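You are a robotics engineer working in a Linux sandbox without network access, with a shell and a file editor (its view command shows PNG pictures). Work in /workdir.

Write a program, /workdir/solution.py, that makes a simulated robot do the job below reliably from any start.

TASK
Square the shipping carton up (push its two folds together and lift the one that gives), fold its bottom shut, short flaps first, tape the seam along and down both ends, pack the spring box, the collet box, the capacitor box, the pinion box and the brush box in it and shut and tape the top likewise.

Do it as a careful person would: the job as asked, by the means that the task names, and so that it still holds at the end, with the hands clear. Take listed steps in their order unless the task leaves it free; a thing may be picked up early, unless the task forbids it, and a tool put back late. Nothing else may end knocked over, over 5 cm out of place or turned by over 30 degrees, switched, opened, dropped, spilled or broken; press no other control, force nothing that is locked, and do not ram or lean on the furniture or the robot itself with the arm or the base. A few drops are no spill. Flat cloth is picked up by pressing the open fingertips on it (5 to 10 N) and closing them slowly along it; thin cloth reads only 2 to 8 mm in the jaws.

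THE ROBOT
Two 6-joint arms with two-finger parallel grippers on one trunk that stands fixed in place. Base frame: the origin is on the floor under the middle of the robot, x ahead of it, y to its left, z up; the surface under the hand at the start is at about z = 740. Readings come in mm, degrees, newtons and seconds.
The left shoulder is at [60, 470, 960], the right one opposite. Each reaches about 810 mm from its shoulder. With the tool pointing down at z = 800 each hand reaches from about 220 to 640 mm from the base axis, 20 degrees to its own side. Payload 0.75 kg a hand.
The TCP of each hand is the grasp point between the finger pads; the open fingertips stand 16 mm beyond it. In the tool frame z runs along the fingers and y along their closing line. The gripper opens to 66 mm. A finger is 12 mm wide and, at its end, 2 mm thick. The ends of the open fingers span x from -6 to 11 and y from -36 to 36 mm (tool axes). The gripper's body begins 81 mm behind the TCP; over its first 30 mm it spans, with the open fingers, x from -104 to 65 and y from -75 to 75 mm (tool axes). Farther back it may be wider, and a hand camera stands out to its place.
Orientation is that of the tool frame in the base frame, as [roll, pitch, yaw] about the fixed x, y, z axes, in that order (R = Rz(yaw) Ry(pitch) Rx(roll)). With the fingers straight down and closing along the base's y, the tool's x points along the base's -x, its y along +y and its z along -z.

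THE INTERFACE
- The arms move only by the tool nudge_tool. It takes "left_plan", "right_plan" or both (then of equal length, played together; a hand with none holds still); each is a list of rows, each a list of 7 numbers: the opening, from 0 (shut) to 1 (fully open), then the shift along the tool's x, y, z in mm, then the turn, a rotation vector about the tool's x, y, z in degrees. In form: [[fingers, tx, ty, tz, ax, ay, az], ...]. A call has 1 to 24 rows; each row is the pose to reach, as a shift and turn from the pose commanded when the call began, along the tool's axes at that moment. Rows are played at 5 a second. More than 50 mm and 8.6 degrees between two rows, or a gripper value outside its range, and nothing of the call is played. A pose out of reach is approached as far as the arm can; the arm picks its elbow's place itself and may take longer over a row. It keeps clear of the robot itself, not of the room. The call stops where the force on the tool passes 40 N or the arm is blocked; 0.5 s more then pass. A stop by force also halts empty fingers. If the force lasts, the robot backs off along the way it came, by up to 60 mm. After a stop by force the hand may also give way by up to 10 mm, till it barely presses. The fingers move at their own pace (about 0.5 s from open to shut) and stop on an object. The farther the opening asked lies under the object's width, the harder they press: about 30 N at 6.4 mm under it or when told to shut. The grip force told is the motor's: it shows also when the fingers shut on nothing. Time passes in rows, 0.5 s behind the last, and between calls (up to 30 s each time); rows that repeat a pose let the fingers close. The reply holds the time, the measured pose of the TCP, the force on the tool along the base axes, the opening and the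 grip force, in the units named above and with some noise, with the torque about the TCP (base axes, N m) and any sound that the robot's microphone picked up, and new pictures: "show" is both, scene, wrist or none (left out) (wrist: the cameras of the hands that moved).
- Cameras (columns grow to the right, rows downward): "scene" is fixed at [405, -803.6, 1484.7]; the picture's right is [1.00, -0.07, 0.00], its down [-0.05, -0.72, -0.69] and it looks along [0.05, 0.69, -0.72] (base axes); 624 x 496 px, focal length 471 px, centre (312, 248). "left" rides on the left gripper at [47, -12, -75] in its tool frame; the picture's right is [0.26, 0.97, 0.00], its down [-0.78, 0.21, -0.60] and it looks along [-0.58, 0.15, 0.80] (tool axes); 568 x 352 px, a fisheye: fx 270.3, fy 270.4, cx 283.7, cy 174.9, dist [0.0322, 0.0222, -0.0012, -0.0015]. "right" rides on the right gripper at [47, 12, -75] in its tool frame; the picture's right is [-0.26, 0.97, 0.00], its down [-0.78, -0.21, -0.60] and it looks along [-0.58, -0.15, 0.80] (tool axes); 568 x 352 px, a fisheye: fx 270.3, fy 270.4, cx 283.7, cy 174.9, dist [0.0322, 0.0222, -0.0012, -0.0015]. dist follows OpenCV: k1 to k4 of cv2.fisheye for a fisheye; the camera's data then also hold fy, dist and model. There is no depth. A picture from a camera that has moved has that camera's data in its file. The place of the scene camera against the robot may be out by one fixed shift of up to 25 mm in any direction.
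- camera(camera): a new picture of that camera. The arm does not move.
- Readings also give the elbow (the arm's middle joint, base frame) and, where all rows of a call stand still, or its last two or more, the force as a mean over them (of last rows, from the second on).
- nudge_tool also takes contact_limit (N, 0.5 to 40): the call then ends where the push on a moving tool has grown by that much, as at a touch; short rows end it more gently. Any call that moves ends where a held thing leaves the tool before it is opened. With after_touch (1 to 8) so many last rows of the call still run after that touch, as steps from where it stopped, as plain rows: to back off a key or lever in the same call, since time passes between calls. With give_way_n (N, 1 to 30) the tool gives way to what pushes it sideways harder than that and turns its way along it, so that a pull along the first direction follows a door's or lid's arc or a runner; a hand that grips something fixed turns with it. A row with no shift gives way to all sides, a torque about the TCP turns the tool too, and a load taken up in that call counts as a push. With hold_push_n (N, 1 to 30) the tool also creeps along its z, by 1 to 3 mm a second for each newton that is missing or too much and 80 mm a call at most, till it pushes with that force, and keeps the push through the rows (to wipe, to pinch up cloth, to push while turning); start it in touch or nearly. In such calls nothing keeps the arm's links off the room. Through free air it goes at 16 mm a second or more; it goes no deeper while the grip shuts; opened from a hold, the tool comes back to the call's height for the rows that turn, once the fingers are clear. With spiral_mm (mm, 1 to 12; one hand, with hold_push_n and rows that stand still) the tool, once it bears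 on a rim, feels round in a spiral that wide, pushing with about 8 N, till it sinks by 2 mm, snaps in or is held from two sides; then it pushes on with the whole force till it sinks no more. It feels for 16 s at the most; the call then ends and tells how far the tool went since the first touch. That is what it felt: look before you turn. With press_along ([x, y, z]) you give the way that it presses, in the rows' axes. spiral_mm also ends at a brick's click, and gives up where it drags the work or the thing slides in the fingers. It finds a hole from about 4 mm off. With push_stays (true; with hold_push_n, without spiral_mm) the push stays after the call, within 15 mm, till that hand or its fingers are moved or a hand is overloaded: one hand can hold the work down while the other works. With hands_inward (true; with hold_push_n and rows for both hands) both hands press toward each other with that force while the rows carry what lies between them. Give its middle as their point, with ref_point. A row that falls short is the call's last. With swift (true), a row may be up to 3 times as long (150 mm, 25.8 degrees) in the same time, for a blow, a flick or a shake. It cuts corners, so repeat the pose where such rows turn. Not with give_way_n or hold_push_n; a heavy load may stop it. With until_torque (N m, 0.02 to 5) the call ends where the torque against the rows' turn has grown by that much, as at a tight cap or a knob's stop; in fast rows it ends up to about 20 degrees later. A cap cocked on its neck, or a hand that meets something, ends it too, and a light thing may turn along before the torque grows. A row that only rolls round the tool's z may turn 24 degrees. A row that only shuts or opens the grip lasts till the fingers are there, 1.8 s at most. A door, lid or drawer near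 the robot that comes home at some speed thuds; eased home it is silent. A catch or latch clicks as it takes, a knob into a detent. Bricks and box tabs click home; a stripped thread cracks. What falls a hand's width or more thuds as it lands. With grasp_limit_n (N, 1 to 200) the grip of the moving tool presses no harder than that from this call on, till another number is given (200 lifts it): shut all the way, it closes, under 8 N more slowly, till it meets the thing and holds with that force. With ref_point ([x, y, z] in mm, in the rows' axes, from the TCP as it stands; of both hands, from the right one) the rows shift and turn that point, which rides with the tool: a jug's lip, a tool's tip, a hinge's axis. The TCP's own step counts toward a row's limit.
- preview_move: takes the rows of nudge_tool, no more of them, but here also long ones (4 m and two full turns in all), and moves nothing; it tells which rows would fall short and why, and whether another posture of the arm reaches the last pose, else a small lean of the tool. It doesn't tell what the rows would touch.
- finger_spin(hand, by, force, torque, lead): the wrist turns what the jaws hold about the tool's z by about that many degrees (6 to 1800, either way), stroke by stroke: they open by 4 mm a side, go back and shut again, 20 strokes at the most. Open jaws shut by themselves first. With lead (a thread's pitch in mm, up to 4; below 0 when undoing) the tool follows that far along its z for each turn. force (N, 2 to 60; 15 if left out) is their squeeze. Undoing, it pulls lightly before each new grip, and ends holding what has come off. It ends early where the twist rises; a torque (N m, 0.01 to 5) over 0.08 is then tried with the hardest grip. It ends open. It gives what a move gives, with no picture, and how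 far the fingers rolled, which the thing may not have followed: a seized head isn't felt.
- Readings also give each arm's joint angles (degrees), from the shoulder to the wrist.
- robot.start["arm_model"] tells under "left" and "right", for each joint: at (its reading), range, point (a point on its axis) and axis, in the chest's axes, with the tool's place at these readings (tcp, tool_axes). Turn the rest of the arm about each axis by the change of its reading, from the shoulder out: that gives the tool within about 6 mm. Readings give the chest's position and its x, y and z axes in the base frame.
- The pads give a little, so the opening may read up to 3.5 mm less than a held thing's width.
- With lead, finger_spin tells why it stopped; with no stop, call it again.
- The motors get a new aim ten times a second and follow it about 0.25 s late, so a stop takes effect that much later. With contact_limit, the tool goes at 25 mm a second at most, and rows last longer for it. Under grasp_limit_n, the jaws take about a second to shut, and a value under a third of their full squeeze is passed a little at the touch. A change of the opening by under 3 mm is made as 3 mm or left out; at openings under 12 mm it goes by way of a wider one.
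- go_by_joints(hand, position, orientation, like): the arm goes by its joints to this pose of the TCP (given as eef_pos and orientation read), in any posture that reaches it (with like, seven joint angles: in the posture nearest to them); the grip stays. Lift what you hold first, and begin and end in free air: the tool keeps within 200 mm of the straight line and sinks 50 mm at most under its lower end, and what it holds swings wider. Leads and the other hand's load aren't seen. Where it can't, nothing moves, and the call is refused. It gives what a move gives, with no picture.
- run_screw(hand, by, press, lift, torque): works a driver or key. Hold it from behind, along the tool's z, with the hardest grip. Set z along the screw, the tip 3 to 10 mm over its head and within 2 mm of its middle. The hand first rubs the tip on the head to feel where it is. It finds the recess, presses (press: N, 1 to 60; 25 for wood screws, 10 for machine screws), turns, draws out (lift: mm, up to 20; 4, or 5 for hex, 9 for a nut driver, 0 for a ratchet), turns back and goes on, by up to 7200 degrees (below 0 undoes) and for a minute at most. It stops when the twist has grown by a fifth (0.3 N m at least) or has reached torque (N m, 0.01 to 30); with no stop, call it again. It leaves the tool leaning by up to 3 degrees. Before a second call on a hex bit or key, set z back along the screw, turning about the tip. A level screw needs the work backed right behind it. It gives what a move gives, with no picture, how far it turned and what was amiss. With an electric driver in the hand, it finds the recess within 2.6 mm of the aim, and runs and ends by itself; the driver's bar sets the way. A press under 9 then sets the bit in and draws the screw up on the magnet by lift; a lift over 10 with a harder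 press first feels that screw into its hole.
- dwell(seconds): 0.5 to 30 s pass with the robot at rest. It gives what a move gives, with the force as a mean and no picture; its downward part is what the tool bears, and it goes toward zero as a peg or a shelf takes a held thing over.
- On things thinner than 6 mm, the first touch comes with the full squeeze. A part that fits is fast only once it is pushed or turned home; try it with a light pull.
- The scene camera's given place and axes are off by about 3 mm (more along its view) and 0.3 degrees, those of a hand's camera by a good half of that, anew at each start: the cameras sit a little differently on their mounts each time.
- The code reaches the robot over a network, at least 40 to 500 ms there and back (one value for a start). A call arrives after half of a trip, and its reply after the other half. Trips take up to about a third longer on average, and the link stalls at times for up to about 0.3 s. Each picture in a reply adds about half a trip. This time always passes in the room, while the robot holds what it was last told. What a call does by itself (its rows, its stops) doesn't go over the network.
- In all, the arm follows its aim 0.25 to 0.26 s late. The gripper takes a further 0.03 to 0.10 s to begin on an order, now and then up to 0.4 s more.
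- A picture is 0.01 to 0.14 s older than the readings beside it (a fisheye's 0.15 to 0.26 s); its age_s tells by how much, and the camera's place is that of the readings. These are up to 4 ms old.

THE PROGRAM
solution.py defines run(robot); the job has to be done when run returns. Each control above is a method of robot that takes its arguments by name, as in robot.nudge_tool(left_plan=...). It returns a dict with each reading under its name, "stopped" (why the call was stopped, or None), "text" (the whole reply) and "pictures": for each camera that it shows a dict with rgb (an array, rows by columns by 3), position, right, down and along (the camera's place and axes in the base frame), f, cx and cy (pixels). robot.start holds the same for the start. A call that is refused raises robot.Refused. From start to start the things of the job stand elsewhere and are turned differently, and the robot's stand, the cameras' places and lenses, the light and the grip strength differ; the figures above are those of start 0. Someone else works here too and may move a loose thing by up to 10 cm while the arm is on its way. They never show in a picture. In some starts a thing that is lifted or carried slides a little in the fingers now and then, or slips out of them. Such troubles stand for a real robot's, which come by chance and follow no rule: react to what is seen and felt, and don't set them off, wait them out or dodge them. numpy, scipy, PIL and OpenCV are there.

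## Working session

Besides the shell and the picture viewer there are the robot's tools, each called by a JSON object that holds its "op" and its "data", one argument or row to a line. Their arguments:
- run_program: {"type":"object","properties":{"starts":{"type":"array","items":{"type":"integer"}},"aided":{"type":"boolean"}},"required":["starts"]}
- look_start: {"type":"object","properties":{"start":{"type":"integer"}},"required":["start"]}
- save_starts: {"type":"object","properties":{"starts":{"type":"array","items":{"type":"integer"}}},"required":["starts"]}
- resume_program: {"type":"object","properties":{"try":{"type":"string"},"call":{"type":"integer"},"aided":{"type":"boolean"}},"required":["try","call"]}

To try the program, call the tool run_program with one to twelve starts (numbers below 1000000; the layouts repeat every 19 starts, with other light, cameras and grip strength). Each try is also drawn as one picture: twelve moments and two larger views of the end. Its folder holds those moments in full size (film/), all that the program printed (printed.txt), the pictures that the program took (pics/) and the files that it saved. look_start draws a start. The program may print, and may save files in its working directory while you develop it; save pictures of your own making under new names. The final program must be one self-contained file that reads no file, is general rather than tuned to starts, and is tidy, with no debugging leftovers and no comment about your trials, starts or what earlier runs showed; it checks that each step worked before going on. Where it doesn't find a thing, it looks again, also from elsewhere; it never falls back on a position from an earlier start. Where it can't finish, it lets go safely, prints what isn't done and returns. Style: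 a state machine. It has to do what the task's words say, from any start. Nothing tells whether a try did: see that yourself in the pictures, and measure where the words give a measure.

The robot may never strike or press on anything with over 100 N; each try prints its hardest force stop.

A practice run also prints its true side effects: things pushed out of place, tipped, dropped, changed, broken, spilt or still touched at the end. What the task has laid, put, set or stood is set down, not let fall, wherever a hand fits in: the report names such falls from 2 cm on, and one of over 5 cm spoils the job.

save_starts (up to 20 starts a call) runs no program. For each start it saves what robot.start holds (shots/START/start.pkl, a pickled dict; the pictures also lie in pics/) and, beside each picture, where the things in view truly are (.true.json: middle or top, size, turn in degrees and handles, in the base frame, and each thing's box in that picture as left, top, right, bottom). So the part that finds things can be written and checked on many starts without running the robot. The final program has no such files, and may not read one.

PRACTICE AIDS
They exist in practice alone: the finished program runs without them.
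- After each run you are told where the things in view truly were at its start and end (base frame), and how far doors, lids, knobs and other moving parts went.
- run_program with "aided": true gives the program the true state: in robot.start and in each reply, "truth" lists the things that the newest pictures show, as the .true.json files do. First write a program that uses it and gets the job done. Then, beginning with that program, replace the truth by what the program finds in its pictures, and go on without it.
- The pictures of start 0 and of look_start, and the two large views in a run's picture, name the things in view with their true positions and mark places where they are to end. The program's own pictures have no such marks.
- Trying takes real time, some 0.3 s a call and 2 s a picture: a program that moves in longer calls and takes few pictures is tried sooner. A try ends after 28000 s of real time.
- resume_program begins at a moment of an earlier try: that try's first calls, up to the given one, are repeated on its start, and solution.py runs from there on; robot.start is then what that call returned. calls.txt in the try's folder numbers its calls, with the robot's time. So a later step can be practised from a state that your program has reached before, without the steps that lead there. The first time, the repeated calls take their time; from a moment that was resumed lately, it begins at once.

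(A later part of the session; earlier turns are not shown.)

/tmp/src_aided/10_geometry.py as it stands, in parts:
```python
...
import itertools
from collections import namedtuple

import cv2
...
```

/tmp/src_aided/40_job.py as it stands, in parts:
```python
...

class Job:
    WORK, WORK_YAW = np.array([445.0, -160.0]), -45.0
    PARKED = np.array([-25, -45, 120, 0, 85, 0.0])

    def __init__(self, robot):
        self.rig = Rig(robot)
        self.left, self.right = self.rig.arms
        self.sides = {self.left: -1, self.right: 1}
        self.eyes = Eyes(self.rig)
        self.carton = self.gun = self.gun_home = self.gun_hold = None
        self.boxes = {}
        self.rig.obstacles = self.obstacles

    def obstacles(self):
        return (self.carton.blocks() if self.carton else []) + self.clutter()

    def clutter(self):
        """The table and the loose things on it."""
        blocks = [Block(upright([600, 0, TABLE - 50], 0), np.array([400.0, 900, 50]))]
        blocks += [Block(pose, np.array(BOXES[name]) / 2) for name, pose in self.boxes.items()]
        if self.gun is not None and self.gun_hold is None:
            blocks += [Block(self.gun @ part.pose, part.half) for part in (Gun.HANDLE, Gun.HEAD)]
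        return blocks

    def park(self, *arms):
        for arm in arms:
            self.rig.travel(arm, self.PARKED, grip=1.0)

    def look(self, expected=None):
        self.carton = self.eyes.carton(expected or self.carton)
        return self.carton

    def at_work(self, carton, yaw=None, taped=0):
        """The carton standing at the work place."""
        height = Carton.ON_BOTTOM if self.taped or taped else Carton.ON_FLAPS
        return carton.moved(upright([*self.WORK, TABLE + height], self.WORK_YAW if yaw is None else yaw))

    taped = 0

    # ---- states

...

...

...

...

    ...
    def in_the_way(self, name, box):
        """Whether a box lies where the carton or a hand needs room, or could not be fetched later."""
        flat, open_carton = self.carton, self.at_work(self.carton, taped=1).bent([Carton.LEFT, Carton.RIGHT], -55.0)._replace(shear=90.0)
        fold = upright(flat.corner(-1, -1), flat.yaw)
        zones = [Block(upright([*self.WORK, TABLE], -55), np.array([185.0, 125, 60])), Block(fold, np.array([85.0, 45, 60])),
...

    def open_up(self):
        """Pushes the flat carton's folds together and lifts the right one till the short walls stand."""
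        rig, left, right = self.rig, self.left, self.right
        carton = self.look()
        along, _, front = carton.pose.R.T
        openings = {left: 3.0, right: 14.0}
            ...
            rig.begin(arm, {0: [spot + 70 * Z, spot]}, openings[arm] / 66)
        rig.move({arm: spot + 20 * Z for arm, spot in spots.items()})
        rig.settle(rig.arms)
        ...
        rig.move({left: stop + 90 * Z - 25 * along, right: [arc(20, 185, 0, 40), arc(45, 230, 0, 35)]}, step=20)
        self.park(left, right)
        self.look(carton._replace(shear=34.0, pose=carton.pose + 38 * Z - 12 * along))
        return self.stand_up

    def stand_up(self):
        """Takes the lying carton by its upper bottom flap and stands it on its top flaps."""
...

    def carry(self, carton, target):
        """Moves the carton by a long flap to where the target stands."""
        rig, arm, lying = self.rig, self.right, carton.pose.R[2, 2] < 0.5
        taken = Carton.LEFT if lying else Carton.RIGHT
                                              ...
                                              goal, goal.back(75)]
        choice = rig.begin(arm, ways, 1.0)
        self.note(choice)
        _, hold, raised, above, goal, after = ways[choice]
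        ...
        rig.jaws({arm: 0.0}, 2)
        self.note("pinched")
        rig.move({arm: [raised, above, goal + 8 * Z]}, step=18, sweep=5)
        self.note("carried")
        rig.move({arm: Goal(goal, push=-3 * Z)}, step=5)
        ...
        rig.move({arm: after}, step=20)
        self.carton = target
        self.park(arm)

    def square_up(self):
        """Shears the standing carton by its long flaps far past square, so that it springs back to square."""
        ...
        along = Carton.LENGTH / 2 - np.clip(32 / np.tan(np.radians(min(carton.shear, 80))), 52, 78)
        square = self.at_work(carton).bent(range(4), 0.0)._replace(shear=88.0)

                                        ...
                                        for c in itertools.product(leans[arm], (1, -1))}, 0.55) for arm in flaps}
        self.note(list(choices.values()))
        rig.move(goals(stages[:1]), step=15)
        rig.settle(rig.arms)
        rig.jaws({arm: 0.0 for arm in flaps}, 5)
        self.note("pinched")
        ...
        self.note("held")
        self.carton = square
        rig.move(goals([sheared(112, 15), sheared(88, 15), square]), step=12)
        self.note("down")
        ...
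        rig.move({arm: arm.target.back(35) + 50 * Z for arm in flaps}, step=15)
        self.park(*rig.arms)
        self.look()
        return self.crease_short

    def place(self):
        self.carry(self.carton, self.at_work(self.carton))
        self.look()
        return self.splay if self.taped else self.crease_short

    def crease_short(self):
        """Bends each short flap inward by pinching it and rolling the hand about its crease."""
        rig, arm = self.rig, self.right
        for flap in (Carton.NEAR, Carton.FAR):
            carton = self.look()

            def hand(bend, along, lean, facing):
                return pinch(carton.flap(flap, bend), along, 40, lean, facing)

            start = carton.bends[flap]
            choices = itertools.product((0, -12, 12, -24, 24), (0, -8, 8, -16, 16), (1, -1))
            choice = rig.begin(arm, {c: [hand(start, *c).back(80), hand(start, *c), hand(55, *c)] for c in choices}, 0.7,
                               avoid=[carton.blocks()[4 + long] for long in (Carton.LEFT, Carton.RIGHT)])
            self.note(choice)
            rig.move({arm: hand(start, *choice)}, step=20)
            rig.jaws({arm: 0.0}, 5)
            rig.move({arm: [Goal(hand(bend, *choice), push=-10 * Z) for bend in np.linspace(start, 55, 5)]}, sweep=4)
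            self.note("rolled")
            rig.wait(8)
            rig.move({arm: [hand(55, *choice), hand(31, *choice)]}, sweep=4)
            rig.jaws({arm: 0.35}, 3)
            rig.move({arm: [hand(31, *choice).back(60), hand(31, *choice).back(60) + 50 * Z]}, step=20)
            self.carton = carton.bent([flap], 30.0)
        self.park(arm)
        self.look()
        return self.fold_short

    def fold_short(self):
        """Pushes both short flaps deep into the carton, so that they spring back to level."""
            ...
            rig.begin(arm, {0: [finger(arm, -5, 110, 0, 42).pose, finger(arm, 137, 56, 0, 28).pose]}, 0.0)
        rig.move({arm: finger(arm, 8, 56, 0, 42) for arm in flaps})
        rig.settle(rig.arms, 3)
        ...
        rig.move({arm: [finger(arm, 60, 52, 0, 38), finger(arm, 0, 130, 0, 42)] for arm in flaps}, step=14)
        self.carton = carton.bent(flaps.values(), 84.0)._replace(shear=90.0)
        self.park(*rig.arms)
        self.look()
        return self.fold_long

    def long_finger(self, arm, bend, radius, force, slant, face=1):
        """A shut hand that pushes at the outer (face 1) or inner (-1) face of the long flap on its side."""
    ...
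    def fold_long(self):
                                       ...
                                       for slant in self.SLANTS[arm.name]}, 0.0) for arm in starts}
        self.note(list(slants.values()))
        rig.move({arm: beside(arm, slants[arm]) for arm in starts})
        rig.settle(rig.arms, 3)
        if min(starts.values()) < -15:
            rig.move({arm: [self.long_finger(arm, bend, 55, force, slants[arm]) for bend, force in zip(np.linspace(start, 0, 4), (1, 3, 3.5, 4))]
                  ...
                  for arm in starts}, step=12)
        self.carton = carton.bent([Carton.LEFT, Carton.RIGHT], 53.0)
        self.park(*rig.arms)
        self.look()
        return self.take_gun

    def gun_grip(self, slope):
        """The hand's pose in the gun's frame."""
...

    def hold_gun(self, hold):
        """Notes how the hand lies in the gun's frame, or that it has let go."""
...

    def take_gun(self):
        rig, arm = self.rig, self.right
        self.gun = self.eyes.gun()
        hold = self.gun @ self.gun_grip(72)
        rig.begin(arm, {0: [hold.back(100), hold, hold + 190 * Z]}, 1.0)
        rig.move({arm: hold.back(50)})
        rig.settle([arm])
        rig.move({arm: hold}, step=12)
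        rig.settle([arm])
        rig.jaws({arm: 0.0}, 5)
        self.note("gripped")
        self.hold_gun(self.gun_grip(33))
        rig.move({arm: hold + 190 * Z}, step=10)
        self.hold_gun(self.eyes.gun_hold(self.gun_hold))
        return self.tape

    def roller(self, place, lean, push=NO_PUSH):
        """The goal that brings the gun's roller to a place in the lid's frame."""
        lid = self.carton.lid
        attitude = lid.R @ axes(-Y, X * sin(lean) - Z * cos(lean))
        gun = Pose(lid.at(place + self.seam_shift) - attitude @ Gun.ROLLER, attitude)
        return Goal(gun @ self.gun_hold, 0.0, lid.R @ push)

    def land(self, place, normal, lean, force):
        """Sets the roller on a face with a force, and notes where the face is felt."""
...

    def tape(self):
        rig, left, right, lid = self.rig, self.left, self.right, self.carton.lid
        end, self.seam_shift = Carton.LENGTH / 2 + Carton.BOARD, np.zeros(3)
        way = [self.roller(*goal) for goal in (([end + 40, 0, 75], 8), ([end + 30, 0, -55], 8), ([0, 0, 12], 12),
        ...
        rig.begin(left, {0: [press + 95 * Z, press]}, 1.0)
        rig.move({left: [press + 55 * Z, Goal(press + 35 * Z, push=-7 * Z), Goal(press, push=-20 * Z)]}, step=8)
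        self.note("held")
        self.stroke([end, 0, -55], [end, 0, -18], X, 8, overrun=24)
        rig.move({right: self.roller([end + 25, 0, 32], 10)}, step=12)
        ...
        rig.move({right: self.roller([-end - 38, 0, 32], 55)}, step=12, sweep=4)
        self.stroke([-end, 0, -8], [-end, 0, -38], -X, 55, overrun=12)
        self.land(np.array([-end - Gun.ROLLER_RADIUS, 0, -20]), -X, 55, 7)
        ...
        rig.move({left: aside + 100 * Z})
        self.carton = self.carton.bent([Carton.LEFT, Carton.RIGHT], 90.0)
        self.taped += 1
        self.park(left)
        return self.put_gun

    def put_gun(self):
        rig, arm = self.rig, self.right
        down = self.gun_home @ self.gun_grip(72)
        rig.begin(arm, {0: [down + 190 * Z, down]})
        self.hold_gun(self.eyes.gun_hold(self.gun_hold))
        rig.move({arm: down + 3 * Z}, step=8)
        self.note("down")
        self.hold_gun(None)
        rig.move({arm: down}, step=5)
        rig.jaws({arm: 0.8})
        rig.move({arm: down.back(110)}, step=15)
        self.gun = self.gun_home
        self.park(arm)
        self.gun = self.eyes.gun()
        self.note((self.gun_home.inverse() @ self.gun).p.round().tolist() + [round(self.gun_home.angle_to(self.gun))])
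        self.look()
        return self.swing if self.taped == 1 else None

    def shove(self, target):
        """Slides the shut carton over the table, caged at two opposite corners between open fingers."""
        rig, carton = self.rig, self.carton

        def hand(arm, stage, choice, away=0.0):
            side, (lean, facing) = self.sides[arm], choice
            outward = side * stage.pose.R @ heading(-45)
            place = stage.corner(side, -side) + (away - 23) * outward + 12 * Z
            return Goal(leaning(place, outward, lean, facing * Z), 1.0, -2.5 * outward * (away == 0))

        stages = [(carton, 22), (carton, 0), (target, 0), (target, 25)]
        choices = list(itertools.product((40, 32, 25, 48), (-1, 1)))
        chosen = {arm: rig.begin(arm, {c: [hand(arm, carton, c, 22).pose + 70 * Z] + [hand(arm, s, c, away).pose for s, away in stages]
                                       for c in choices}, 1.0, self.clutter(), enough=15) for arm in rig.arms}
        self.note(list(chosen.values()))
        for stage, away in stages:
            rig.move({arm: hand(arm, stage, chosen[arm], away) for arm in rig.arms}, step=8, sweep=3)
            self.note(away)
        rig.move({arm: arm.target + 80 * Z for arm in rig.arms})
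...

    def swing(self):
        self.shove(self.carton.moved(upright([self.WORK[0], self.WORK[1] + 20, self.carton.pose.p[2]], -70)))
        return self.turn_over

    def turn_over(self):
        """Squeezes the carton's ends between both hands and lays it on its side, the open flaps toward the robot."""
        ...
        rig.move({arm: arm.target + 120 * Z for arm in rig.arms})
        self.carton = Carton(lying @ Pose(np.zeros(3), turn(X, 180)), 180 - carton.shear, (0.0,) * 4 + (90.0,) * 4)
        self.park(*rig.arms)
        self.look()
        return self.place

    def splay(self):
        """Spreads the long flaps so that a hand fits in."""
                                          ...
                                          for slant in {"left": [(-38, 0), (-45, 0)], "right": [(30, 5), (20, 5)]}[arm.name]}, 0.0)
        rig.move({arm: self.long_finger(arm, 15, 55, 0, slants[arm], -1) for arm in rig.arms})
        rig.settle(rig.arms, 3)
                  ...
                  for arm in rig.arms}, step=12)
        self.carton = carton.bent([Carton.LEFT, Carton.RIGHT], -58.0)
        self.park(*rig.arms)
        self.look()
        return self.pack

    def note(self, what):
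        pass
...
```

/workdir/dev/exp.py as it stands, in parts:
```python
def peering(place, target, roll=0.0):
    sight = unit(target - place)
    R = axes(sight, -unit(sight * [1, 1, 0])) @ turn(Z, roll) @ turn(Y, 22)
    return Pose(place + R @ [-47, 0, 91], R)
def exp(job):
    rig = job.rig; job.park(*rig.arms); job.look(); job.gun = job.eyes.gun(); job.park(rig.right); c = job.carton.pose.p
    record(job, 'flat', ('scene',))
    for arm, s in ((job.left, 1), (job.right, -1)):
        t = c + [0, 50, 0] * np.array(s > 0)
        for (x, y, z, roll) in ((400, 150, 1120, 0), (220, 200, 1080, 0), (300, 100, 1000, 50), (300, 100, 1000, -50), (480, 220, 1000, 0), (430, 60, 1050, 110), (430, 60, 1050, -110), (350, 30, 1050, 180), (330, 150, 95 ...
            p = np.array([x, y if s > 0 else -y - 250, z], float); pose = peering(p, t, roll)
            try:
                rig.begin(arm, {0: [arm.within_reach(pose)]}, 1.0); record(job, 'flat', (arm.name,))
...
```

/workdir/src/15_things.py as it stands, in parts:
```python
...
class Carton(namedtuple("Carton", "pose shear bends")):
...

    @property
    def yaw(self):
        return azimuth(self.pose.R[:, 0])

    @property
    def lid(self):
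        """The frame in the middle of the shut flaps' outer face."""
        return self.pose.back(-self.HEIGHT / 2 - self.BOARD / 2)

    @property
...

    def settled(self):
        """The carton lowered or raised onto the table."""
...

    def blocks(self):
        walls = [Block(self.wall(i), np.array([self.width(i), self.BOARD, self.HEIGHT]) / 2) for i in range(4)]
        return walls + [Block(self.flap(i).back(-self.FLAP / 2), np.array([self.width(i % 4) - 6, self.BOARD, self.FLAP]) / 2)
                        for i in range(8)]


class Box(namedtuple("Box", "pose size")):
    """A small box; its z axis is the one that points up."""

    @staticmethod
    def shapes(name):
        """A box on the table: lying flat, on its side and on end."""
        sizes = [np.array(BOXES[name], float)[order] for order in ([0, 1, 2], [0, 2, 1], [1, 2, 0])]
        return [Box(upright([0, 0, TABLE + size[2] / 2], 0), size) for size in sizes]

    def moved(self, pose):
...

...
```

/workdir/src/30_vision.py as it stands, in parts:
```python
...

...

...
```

```bash
cd /workdir; cat > /tmp/edit.py <<'E'
p='src/40_job.py'; s=open(p).read()
def between(a,b): return s[s.index(a):s.index(b)]
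head=s[:s.index('class Job:')]
head+='''def peering(place, target, roll=0.0):
    """The hand whose camera looks at a target from a place."""
    sight = unit(np.subtract(target, place))
    attitude = axes(sight, -sight * [1, 1, 0]) @ turn(Z, roll) @ turn(Y, 22)
    return Pose(place + attitude @ [-47, 0, 91], attitude)


def astray(thing, other, distance, angle):
    return norm(thing.pose.p - other.pose.p) > distance or thing.pose.angle_to(other.pose) > angle


'''
body='''class Job:
    """The state machine. A state does one step; `decide` names the next from what has been seen and felt since."""

    WORK, WORK_YAW = np.array([445.0, -160.0]), -45.0
    PARKED = np.array([-25, -45, 120, 0, 85, 0.0])
    TRIES = {"clear": 14, "pack": 8, "seek": 8, "place": 7}

    def __init__(self, robot):
        self.rig = Rig(robot)
        self.left, self.right = self.rig.arms
        self.sides = {self.left: -1, self.right: 1}
        self.eyes = Eyes(self.rig)
        self.rig.obstacles = lambda: self.clutter() + (self.carton.blocks() if self.carton else [])
        self.carton, self.guesses = None, []
        self.gun = self.gun_home = self.gun_hold = None
        self.boxes, self.packed, self.held = {}, set(), None
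        self.taped, self.seam_shift = 0, np.zeros(3)
        self.tries = Counter()

    def run(self):
        while state := self.decide():
            name = state.__name__
            self.tries[name] += 1
            if self.tries[name] > self.TRIES.get(name, 5):
                return self.give_up(name)
            self.note(state)
            try:
                state()
            except (Setback, self.rig.robot.Refused) as setback:
                print(f"{name}: {setback}")
                self.retreat()
        self.park(*self.rig.arms)
        print("The carton is packed, shut and taped.")

    def decide(self):
        if self.carton is None:
            return self.survey
        if self.held:
            return self.put_back
        step = self.inspect if self.guesses else self.next_step()
        if self.gun_hold is not None:
            return self.tape if step == self.tape else self.put_gun
        if step == self.inspect:
            return step
        if self.gun is None or len(self.boxes) + len(self.packed) < len(BOXES):
            return self.seek
        return self.take_gun if step == self.tape or astray(self.gun, self.gun_home, 35, 20) else step

    def next_step(self):
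        """What the carton needs next."""
        carton = self.carton
        short, long = min(carton.bends[0:4:2]), min(carton.bends[1:4:2])
        if self.taped == 2:
            return None
        if carton.lying and carton.shear < 20:
            return self.clear if any(map(self.in_the_way, self.boxes.items())) else self.open_up
        if self.taped == 1 and not carton.has_bottom:
            return self.swing if astray(carton, self.at_turning(), 25, 10) else self.turn_over
        if carton.is_shut:
            return self.check_tape
        if carton.lying or astray(carton, self.at_work(), 35, 14):
            return self.place
        if carton.shear < 76:
            return self.square_up
        if self.taped and self.boxes:
            return self.splay if max(carton.bends[1:4:2]) > -35 else self.pack
        if short < 18:
            return self.crease_short
        if short < 72 and long < 40:
            return self.fold_short
        return self.fold_long if long < 40 else self.tape

    def retreat(self):
        """Lets go of the carton and lifts the hands out of touch; notes a load that is gone."""
        for arm in self.rig.arms:
            laden = len(arm.cargo) > 0
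            with suppress(Setback, self.rig.robot.Refused):
                if arm.pose.p[2] < TABLE + 230 and not laden:
                    self.rig.jaws({arm: min((arm.opening + 14) / 66, 1)})
                    self.rig.move({arm: [arm.pose.back(25), arm.pose.back(25) + 110 * Z]}, step=15)
                elif laden:
                    self.rig.move({arm: arm.pose + np.clip(TABLE + 330 - arm.pose.p[2], 0, 110) * Z}, step=15)
            if laden and arm.opening < 12:
                if self.gun_hold is not None:
                    self.gun = None
                    self.hold_gun(None)
                self.held, arm.cargo = None, np.zeros((0, 4))

    def give_up(self, name):
        for step in [self.put_back] * bool(self.held) + [self.put_gun] * (self.gun_hold is not None) + [self.retreat]:
            with suppress(Setback, self.rig.robot.Refused):
                step()
        undone = ["the bottom is not shut and taped"] * (self.taped < 1) + [f"the {n} box is not packed" for n in BOXES if n not in self.packed]
        undone += ["the top is not shut and taped"] * (self.taped < 2) or ["the tape gun is not back in its place"]
        print(f"Giving up at '{name}':", "; ".join(undone) + ".")

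    def clutter(self, but=None):
        """The table and the loose things on it."""
        blocks = [Block(upright([600, 0, TABLE - 50], 0), np.array([400.0, 900, 50]))]
        blocks += [box.blocks()[0] for name, box in self.boxes.items() if name != but]
        return blocks + (self.gun.bulk() if self.gun and self.gun_hold is None and but != "gun" else [])

    def park(self, *arms):
        for arm in arms:
            self.rig.travel(arm, self.PARKED, grip=1.0)

    def at_work(self, yaw=WORK_YAW):
        """The carton standing at the work place."""
        height = Carton.ON_BOTTOM if self.carton.has_bottom else Carton.ON_FLAPS
        return self.carton.moved(upright([*self.WORK, TABLE + height], yaw))

    def at_turning(self):
        return self.carton.moved(self.at_work(-70).pose + 20 * Y)

    # ---- looking

    LOOKOUTS = {"left": [(380, 260, 1100), (400, 150, 1120), (450, 260, 1100), (300, 100, 1150)],
                "right": [(190, -270, 1130), (200, -150, 1150), (150, -400, 1150), (400, -450, 1120)]}
    TOUR = [((380, 260, 1100), (430, 130), (330, -430, 1100), (600, -520)),
            ((300, 150, 1120), (480, -50), (330, -250, 1150), (445, -160)),
            ((450, 330, 1050), (520, 200), (450, -600, 1080), (600, -450)),
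            ((450, 50, 1150), (445, -160), (250, -400, 1080), (450, -450))]
    CALIBRATION = [(400, 150, 1120, 0), (300, 100, 1000, 50), (300, 100, 1000, -50), (430, 60, 1050, 110), (430, 60, 1050, -110)]

    def peer(self, arm, place, target, roll=0.0):
        self.rig.begin(arm, {0: [arm.within_reach(peering(np.array(place, float), target, roll))]}, 1.0)

    def survey(self):
        """Finds the flat carton, and the errors of cameras and arms from how the hands see it."""
        rig, eyes, again = self.rig, self.eyes, self.tries["survey"] - 1
        for arm in rig.arms:
            rig.travel(arm, self.PARKED + [-20 * (again % 3), 0, -15 * (again % 2), 0, 0, 0], grip=1.0)
        scene, = eyes.views("scene")
        eyes.balance([scene], ())
        flat = Carton(upright([460, -220, TABLE + 6.6], -80) @ Pose(np.zeros(3), turn(X, 90)), 2.0, (0.0,) * 8)
        carton, share = eyes.locate([scene], "carton", flat, radius=240, turns=range(-48, 49, 8))
        if share < eyes.FAINT:
            raise Setback("the flat carton is not in sight")
        eyes.balance([scene], carton.blocks())
        shots = {arm: [] for arm in rig.arms}
        for arm, side in self.sides.items():
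            for x, y, z, roll in self.CALIBRATION:
                self.peer(arm, (x, -125 - side * (y + 125), z + 15 * again), carton.pose.p + 50 * Y * (side < 0), roll)
                shots[arm].append((arm.joints, eyes.views(arm.name)[0]))
            self.park(arm)
        if astray(eyes.locate(eyes.views("scene"), "carton", carton)[0], carton, 6, 2):
            raise Setback("the carton has moved")
        self.carton = eyes.calibrate(scene, carton, shots)

    def seek(self):
        """Looks for the tape gun and the boxes whose places are not known, each time from elsewhere."""
        stop = self.TOUR[(self.tries["seek"] - 1) % len(self.TOUR)]
        self.peer(self.left, stop[0], (*stop[1], TABLE))
        self.peer(self.right, stop[2], (*stop[3], TABLE))
        views = self.eyes.views("scene", "left", "right")
        if self.gun is None:
            gun, share = self.eyes.find(views, "gun", [Gun(upright([0, 0, TABLE + Gun.ON_SIDE], 0))], self.rig.obstacles())
            if share < self.eyes.FAINT:
                raise Setback("the tape gun is not in sight")
            self.gun, self.gun_home = gun, self.gun_home or gun
        for name in [name for name in BOXES if name not in self.boxes and name not in self.packed]:
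            if self.inside(views, name):
                self.packed.add(name)
                continue
            box, share = self.eyes.find(views, name, Box.shapes(name), self.rig.obstacles())
            if share >= self.eyes.FAINT:
                self.boxes[name] = box
        if len(self.boxes) + len(self.packed) < len(BOXES):
            raise Setback("a box is not in sight")
        del self.tries["seek"]

    def inside(self, views, name):
        """Whether the views show a box in the open carton."""
        room = Block(self.carton.pose, np.array([Carton.LENGTH, Carton.WIDTH, Carton.HEIGHT]) / 2)
        return self.carton.has_bottom and not self.carton.lying and any(gap(room, place) < 0 for place in spots(views, name, TABLE + 35))

    def inspect(self):
        """Looks at the carton with all three cameras, from lookouts that leave the scene camera's sight free."""
        corners = np.array([self.carton.corner(*signs) for signs in itertools.product((1, -1), repeat=2)])
        sight = np.linspace(corners, self.eyes.scene_place, 20).reshape(-1, 3)
        for arm in self.rig.arms:
            def hiding(place):
                balls = arm.balls(arm.ease([peering(np.array(place, float), self.carton.pose.p)])[1])
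                return (np.linalg.norm(sight[:, None] - balls[:, :3], axis=2) < balls[:, 3] + 15).any(1).sum()

            places = sorted(self.LOOKOUTS[arm.name], key=hiding)
            self.peer(arm, places[(self.tries["inspect"] - 1) % len(places)], self.carton.pose.p)
        carton, share = self.eyes.carton(self.eyes.views("scene", "left", "right"), self.guesses, self.clutter())
        if share < self.eyes.FAINT:
            raise Setback("the carton is not in sight")
        self.carton, self.guesses = carton, []
        del self.tries["inspect"]

    def confirm(self, *arms):
        """Looks whether the carton is still in its place, just before the hands touch it."""
        views = self.eyes.views("scene", *[arm.name for arm in arms])
        carton, share = self.eyes.locate(views, "carton", self.carton, self.clutter())
        if share >= self.eyes.PLAIN and astray(carton, self.carton, 14, 6):
            self.carton, self.guesses = carton, [carton]
            raise Setback("the carton has moved")

    def expect(self, *outcomes):
        """Notes how the carton may be after the step that begins now, the intended way first."""
        self.guesses = [*outcomes, self.carton]

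    def done(self):
        """Takes the carton to be as intended till it is looked at."""
        self.carton = self.guesses[0]

    def feel_flap(self, *arms):
        if not all(0.8 < arm.opening < 10 for arm in arms):
            raise Setback("the fingers have missed the flap")

    # ---- the boxes

    SLOTS = {"collet": (-50, 33, 11), "capacitor": (50, 33, 11), "spring": (-68, -34, 19), "pinion": (0, -33, -10),
             "brush": (69, -34, 19)}

    def box_grips(self, name, box, packing):
        """The grips that fit a box, the plainer ones first; to pack it, the hand has to lean clear of the short flaps."""
        quarters = [q for q in (0, 2, 1, 3) if box.size[1 - q % 2] <= (box.size[1] if packing else 56)]
        leans = self.SLOTS[name][2:] if packing else (0, 12, -12, 24, -24, 35, -35)
        return sorted(itertools.product(quarters, leans, (0, 12, -12)),
                      key=lambda g: abs(g[1]) + 2 * abs(g[2]) + 3 * box.size[1 - g[0] % 2])

    def rate_grip(self, arm, name, box, grip, carton):
        """How easily a hand takes a box that lies so, or sets it down there."""
        hand = box.pose @ box.grip(*grip)
        if arm.slack(hand) < 0:
            return -99.0
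        spread = min(box.size[1 - grip[0] % 2] + 24, 66) / 2
        fingers = hand.at([[x * (6 + 0.4 * back), y * (spread + 3 + 0.3 * back), -back]
                           for x in (-1, 0, 1) for y in (-1, 1) for back in (0, 15, 30, 60)])
        blocks = self.clutter(but=name) + carton.blocks()
        return min(3 * min(gap(block, fingers).min() for block in blocks[1:]), arm.ease([hand + 70 * Z, hand], blocks)[0], 12)

    def best_grip(self, arm, name, box, carton, packing=False):
        best = -99.0, None
        for grip in self.box_grips(name, box, packing):
            best = max(best, (self.rate_grip(arm, name, box, grip, carton), grip), key=lambda pair: pair[0])
            if best[0] >= 12:
                break
        return best

    def pick(self, arm, name, grip):
        """Takes a box off the table; gives the hand's pose in the box's frame."""
        rig, known = self.rig, self.boxes[name]
        hand, width = known.pose @ known.grip(*grip), known.size[1 - grip[0] % 2]
        rig.begin(arm, {0: [hand + 75 * Z, hand]}, min((width + 24) / 66, 1))
        del self.boxes[name]
        box, share = self.eyes.refine(self.eyes.views(arm.name), name, known, rig.obstacles(), (30, 20, 14, 10, 7, 5, 3))
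        if share < self.eyes.FAINT - 0.1 * self.tries["lost", name] or astray(box, known, 20, 25):
            self.tries["lost", name] += 1
            raise Setback(f"the {name} box is not where it was")
        hand, hold = box.pose @ box.grip(*grip), box.grip(*grip[:2])
        rig.move({arm: hand + 28 * Z})
        rig.settle([arm])
        rig.move({arm: hand}, step=10)
        rig.jaws({arm: 0.0})
        self.note(("picked", name, grip))
        if abs(arm.opening + 1.5 - width) > 5:
            raise Setback(f"the fingers have missed the {name} box")
        self.held, arm.cargo = (arm, name, box, hold), np.array([[*hold.inverse().p, 42]])
        rig.move({arm: hand + 80 * Z}, step=15)
        return hold

    def set_down(self, hand, height):
        """Lowers the held box till it stands, lets go and rises by a height."""
        rig, arm = self.rig, self.held[0]
        rig.move({arm: hand + 22 * Z}, step=18)
        rig.settle([arm])
        if arm.opening < 12:
            raise Setback("the box has slipped out")
        rig.move({arm: Goal(hand, push=-2 * Z)}, step=6)
        self.note(("down", self.held[1]))
        rig.jaws({arm: (arm.opening + 11) / 66}, 3)
        self.held, arm.cargo = None, np.zeros((0, 4))
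        rig.move({arm: hand + height * Z}, step=18)

    def put_back(self, place=None):
        """Sets the held box on the table, by default where it was taken from."""
        arm, name, box, hold = self.held
        box = place or box
        self.rig.begin(arm, {0: [box.pose @ hold + 80 * Z, box.pose @ hold]})
        self.set_down(box.pose @ hold, 75)
        found, share = self.eyes.refine(self.eyes.views(arm.name), name, box, self.rig.obstacles(), (30, 20, 14, 10, 7, 5, 3))
        if share >= self.eyes.FAINT:
            self.boxes[name] = found
        self.park(arm)

    def shift_box(self, name, places, wanted):
        """Moves a box to the first of the places where it is free and wanted, by whichever arm can."""
        box, blocks = self.boxes[name], self.clutter(but=name)[1:] + self.carton.blocks()
        places = [np.r_[place, box.pose.p[2]] for place in places]
        places = [place for place in places if min(gap(block, place) for block in blocks) > norm(box.size[:2]) / 2 + 12]
        for arm in self.rig.arms:
            rating, grip = self.best_grip(arm, name, box, self.carton)
            for place, yaw in itertools.product(places if rating > 0 else [], range(0, 360, 20)):
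                moved = box.moved(upright(place, yaw))
                if self.rate_grip(arm, name, moved, grip[:2], self.carton) > 6 and wanted(moved):
                    self.park(self.rig.arms[arm is self.left])
                    self.pick(arm, name, grip)
                    self.put_back(moved)
                    return True
        return False

    def in_the_way(self, item):
        """Whether a box lies where the carton or a hand needs room, or could not be fetched later."""
        (name, box), flat = item, self.carton
        opened = Carton(upright([*self.WORK, TABLE + Carton.ON_BOTTOM], self.WORK_YAW), 90.0, (0, -55, 0, -55) + (90,) * 4)
        zones = [Block(upright([*self.WORK, TABLE], -55), np.array([185.0, 125, 60])),
                 Block(upright(flat.corner(-1, -1), flat.yaw), np.array([85.0, 45, 60])),
                 Block(upright(flat.pose.p, flat.yaw), np.array([195.0, 150, 60]))]
        outline = box.pose.at(np.array([[1, 1, 0], [1, -1, 0], [-1, 1, 0], [-1, -1, 0]]) * box.size / 2)
        return min(gap(zone, outline).min() for zone in zones) < 0 or self.best_grip(self.left, name, box, opened)[0] < 3

    def clear(self):
        """Moves a box that is in the way to the left."""
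        grid = sorted(itertools.product(range(350, 561, 30), range(-30, 331, 30)), key=lambda p: norm(np.subtract(p, [420, 250])))
        for name, _ in sorted(filter(self.in_the_way, self.boxes.items()), key=lambda item: -item[1].pose.p[1]):
            if self.shift_box(name, grid, lambda box: not self.in_the_way((name, box))):
                return
        raise Setback("a box cannot be moved out of the way")

    def pack(self):
        """Packs one box with the right hand, or has the left one pass a box to it."""
        rig, arm, relay = self.rig, self.right, self.WORK + [-75, 215]
        names = sorted(self.boxes, key=lambda n: norm(self.boxes[n].pose.p[:2] - relay))
        for name in names:
            rating, grip = self.best_grip(arm, name, self.boxes[name], self.carton, True)
            if rating > 3:
                break
        else:
            places = sorted((relay + step for step in itertools.product((0, 15, 30), range(-30, 61, 15))), key=lambda p: norm(p - relay))
            for name in names:
                if self.shift_box(name, places, lambda box: self.best_grip(arm, name, box, self.carton, True)[0] > 9):
                    return
            raise Setback("no box can be passed to the right hand")
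        self.park(self.left)
        height, (along, across, _) = self.boxes[name].size[2], self.SLOTS[name]
        hold = self.pick(arm, name, grip)

        def hand(facing):
            floor = -Carton.ON_BOTTOM + Carton.BOARD * (1 + (abs(along) > 0))
            place = np.array([along, across, floor + height / 2 + 3])
            return self.carton.pose @ Pose(place, turn(X, 7 * np.sign(across)) @ turn(Z, facing - 90 * grip[0])) @ hold

        facings = [0, 180] if along == 0 else [0 if along > 0 else 180]
        facing = rig.begin(arm, {f: [hand(f) + 190 * Z, hand(f)] for f in facings})
        self.confirm(arm)
        self.expect()
        rig.move({arm: hand(facing) + 180 * Z})
        rig.settle([arm])
        self.set_down(hand(facing), 180)
        if self.inside(self.eyes.views(arm.name), name):
            self.packed.add(name)
            del self.tries["pack"]

    # ---- the carton

'''
def sub(t,*pairs):
    for a,b in zip(pairs[::2],pairs[1::2]):
        assert t.count(a)==1,(a,t.count(a))
        t=t.replace(a,b)
    return t
body+=sub(between('    def open_up','    def stand_up'),
 '        carton = self.look()\n','        carton = self.carton\n',
 '''        rig.move({arm: spot + 20 * Z for''','''        self.confirm(left, right)
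        self.expect(carton._replace(shear=34.0, pose=carton.pose + 38 * Z - 12 * along).settled())
        rig.move({arm: spot + 20 * Z for''',
 '''        self.park(left, right)
        self.look(carton._replace(shear=34.0, pose=carton.pose + 38 * Z - 12 * along))
        return self.stand_up
''','        self.done()\n').replace('spots','starts').replace('spot','start')
body+='''    def place(self):
        """Brings the carton to the work place, standing."""
        if self.carton.lying or abs(self.carton.bends[Carton.RIGHT]) < 25:
            self.carry(self.at_work(self.WORK_YAW - 10 * (self.carton.shear < 60)))
        else:
            self.shove(self.at_work())

'''
body+=sub(between('    def carry','    def square_up'),
 'def carry(self, carton, target):','def carry(self, target):',
 'rig, arm, lying = self.rig, self.right, carton.pose.R[2, 2] < 0.5','rig, arm, carton, lying = self.rig, self.right, self.carton, self.carton.lying',
 '        choice = rig.begin(arm, ways, 1.0)\n','        self.park(self.left)\n        choice = rig.begin(arm, ways, 1.0)\n        self.confirm(arm)\n        self.expect(target)\n',
 '        self.note("pinched")\n','        self.note("pinched")\n        self.feel_flap(arm)\n',
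 '        self.carton = target\n        self.park(arm)\n','        self.done()\n')
body+=sub(between('    def square_up','    def place'),
 'self.at_work(carton)','self.at_work()',
 '        self.note(list(choices.values()))\n','        self.note(list(choices.values()))\n        self.confirm(*flaps)\n        self.expect(square)\n',
 '        self.note("pinched")\n','        self.note("pinched")\n        self.feel_flap(*flaps)\n',
 '        self.carton = square\n','',
 '        self.park(*rig.arms)\n        self.look()\n        return self.crease_short\n','        self.done()\n')
body+='''    def crease_short(self):
        """Bends a short flap inward by pinching it and rolling the hand about its crease."""
        rig, arm, carton = self.rig, self.right, self.carton
        flap = Carton.NEAR if carton.bends[Carton.NEAR] < 18 else Carton.FAR

        def hand(bend, along, lean, facing):
            return pinch(carton.flap(flap, bend), along, 40, lean, facing)

        start = carton.bends[flap]
        choices = itertools.product((0, -12, 12, -24, 24), (0, -8, 8, -16, 16), (1, -1))
        self.park(self.left)
        choice = rig.begin(arm, {c: [hand(start, *c).back(80), hand(start, *c), hand(55, *c)] for c in choices}, 0.7,
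                           avoid=[carton.blocks()[4 + long] for long in (Carton.LEFT, Carton.RIGHT)])
        self.note(choice)
        self.confirm(arm)
        self.expect(carton.bent([flap], 30.0))
        rig.move({arm: hand(start, *choice)}, step=20)
        rig.jaws({arm: 0.0}, 5)
        self.feel_flap(arm)
        rig.move({arm: [Goal(hand(bend, *choice), push=-10 * Z) for bend in np.linspace(start, 55, 5)]}, sweep=4)
        self.note("rolled")
        rig.wait(8)
        rig.move({arm: [hand(55, *choice), hand(31, *choice)]}, sweep=4)
        rig.jaws({arm: 0.35}, 3)
        rig.move({arm: [hand(31, *choice).back(60), hand(31, *choice).back(60) + 50 * Z]}, step=20)
        self.done()

'''
body+=sub(between('    def fold_short','    def long_finger'),
 '        rig.move({arm: finger(arm, 8, 56, 0, 42) for','        self.confirm(*flaps)\n        self.expect(carton.bent(flaps.values(), 84.0))\n        rig.move({arm: finger(arm, 8, 56, 0, 42) for',
 '''        self.carton = carton.bent(flaps.values(), 84.0)._replace(shear=90.0)
        self.park(*rig.arms)
        self.look()
        return self.fold_long
''','        self.done()\n')
body+=sub(between('    def long_finger','    def gun_grip'),
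 '        self.note(list(slants.values()))\n','        self.note(list(slants.values()))\n        self.confirm(*starts)\n        self.expect(carton.bent([Carton.LEFT, Carton.RIGHT], 53.0))\n',
 '''        self.carton = carton.bent([Carton.LEFT, Carton.RIGHT], 53.0)
        self.park(*rig.arms)
        self.look()
        return self.take_gun
''','        self.done()\n')
body+=sub(between('    def splay','    def note'),
 '        rig.move({arm: self.long_finger(arm, 15, 55, 0, slants[arm], -1) for','        self.confirm(*rig.arms)\n        self.expect(carton.bent([Carton.LEFT, Carton.RIGHT], -58.0))\n        rig.move({arm: self.long_finger(arm, 15, 55, 0, slants[arm], -1) for',
 '''        self.carton = carton.bent([Carton.LEFT, Carton.RIGHT], -58.0)
        self.park(*rig.arms)
        self.look()
        return self.pack
''','        self.done()\n')
body+=sub(between('    def shove','    def swing'),
 '        self.note(list(chosen.values()))\n','        self.note(list(chosen.values()))\n        self.confirm(*rig.arms)\n        self.expect(target)\n',
 '        self.carton = target\n        self.park(*rig.arms)\n        self.look()\n','        self.done()\n')
body+='''    def swing(self):
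        """Turns the carton so that both hands reach its ends."""
        self.shove(self.at_turning())

'''
body+=sub(between('    def turn_over','    def splay'),
 '        self.note(list(chosen.values()))\n','''        self.note(list(chosen.values()))
        self.confirm(*rig.arms)
        self.expect(Carton(lying @ Pose(np.zeros(3), turn(X, 180)), 180 - carton.shear, (0.0,) * 4 + (90.0,) * 4))
''',
 '''        self.carton = Carton(lying @ Pose(np.zeros(3), turn(X, 180)), 180 - carton.shear, (0.0,) * 4 + (90.0,) * 4)
        self.park(*rig.arms)
        self.look()
        return self.place
''','        self.done()\n')
body+='''    # ---- the tape

'''+between('    def hold_gun','    def take_gun')+'''    def take_gun(self):
        """Takes the tape gun by its handle; it tips in the jaws till the handle rests against the hand."""
        rig, arm, known = self.rig, self.right, self.gun
        hand = known.pose @ Gun.grip(72)
        rig.begin(arm, {0: [hand.back(100), hand, hand + 190 * Z]}, 1.0)
        gun, share = self.eyes.refine(self.eyes.views("right", "scene"), "gun", known, self.clutter(but="gun"), (20, 14, 10, 7, 5, 3))
        self.gun = None
        if share < self.eyes.FAINT - 0.1 * self.tries["lost", "gun"] or astray(gun, known, 20, 10):
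            self.tries["lost", "gun"] += 1
            self.gun_home = self.gun_home if astray(known, self.gun_home, 35, 20) else None
            raise Setback("the tape gun is not where it was")
        hand = gun.pose @ Gun.grip(72)
        rig.move({arm: hand.back(50)})
        rig.settle([arm])
        rig.move({arm: hand}, step=12)
        rig.settle([arm])
        rig.jaws({arm: 0.0}, 5)
        self.note("gripped")
        if not 16 < arm.opening < 28:
            raise Setback("the fingers have missed the tape gun's handle")
        self.hold_gun(Gun.grip(34))
        rig.move({arm: hand + 190 * Z}, step=10)

'''+between('    def roller','    def tape')+sub(between('    def tape','    def put_gun'),
 '    def tape(self):\n','    def tape(self):\n        """Rolls one strip up the far end, along the seam and down the near end, while the left hand holds the flaps."""\n',
 '''        self.hold_gun(self.eyes.gun_hold(self.gun_hold))
''','''        self.peer(left, (400, 100, 1080), right.pose.at(right.contact / 2))
        views = self.eyes.views("scene", "left")
        hold, share = self.eyes.held_gun(views, self.gun_hold, self.carton.blocks())
        if share >= self.eyes.FAINT:
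            self.hold_gun(hold)
''',
 '        rig.move({left: [press + 55 * Z,','        self.confirm(left)\n        self.expect(self.carton.bent(range(4), 90.0))\n        rig.move({left: [press + 55 * Z,',
 'self.stroke([end, 0, -55], [end, 0, -18]','self.stroke([end, 0, -46], [end, 0, -18]',
 '[-end, 0, -38], -X, 55, overrun=12)','[-end, 0, -34], -X, 55, overrun=8)',
 '''        self.carton = self.carton.bent([Carton.LEFT, Carton.RIGHT], 90.0)
        self.taped += 1
        self.park(left)
        return self.put_gun
''','        self.done()\n        self.park(left)\n')+'''    def put_gun(self):
        """Lays the tape gun down where it was found."""
        rig, arm = self.rig, self.right
        down = self.gun_home.pose @ Gun.grip(72)
        rig.begin(arm, {0: [down + 190 * Z, down]})
        rig.move({arm: down + 3 * Z}, step=8)
        self.note("down")
        self.hold_gun(None)
        self.gun = self.gun_home
        rig.move({arm: down}, step=5)
        rig.jaws({arm: 0.8})
        rig.move({arm: down.back(110)}, step=15)
        gun, share = self.eyes.locate(self.eyes.views("right", "scene"), "gun", self.gun_home, self.clutter(but="gun"), 56)
        self.gun = gun if share >= self.eyes.FAINT else None

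    def check_tape(self):
        """Looks whether the tape runs all along the seam and down both ends."""
        lid = self.carton.lid
        self.peer(self.left, lid.at([-300, 90, 200]), lid.at([-80, 0, 0]))
        self.peer(self.right, lid.at([270, -130, 220]), lid.at([80, 0, 0]))
        whole = self.eyes.tape_is_whole(self.eyes.views("scene", "left", "right"), self.carton)
        if whole:
            self.taped += 1
            self.tries.clear()
        else:
            self.carton = self.carton.bent([Carton.LEFT, Carton.RIGHT], 89.0)

    def note(self, what):
        pass


def run(robot):
    Job(robot).run()
'''
open(p,'w').write(head+body)
E
cp -r src old/src_before_vision_job; python /tmp/edit.py; python - <<'E'
p='/workdir/src/10_geometry.py'; s=open(p).read()
s=s.replace("from collections import namedtuple\n","from collections import Counter, namedtuple\nfrom contextlib import suppress\n")
open(p,'w').write(s)
p='/workdir/src/15_things.py'; s=open(p).read()
s=s.replace('''    def settled(self):''','''    @property
    def has_bottom(self):
        return self.bends[5] == 90

    @property
    def is_shut(self):
        return self.bends[1] == 90

    def settled(self):''')
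s=s.replace('''    def blocks(self):
        return [Block(self.pose, self.size / 2)]
''','''    def blocks(self):
        return [Block(self.pose, self.size / 2)]

    def grip(self, quarter, lean, skew=0):
        """A hand's pose in the box's frame; the wrist leans away from the camera's side."""
        place = np.array([-min(max(lean - 5, 0), 10) * (quarter % 2 == 0), 0, self.size[2] / 2 - 13])
        return upright(np.zeros(3), 90 * quarter + skew) @ Pose(place, axes(X * sin(lean) - Z * cos(lean), X))
''')
s=s.replace('''    def bulk(self):''','''    @staticmethod
    def grip(slope):
        """The hand's pose in the gun's frame."""
        return Pose(np.array([-50.0, -17, -10]), axes(X * cos(slope) - Z * sin(slope), X))

    def bulk(self):''')
open(p,'w').write(s)
p='/workdir/src/30_vision.py'; s=open(p).read()
s=s.replace('''            for place in spots(views, colour, shape.pose.p[2])[:8]:
''','''            free = [place for place in spots(views, colour, shape.pose.p[2]) if all(gap(block, place) > 5 for block in covers)]
            for place in free[:8]:
''')
s=s.replace('''    def find(self, views''','''    def carton(self, views, guesses, covers):
        """Finds the carton as the guess that suits the views best; gives it and its support."""
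        best = max((self.refine(views, "carton", guess, covers) for guess in guesses), key=lambda result: result[1])
        for guess in guesses:
            if best[1] < self.PLAIN:
                best = max(best, self.locate(views, "carton", guess, covers), key=lambda result: result[1])
        return best

    def tape_is_whole(self, views, carton):
        return True

    def find(self, views''')
open(p,'w').write(s)
E
python -V; grep -n "self.look\|self.eyes.gun\b\|gun_grip" src/*.py
```

```text
Python 3.13.15
```

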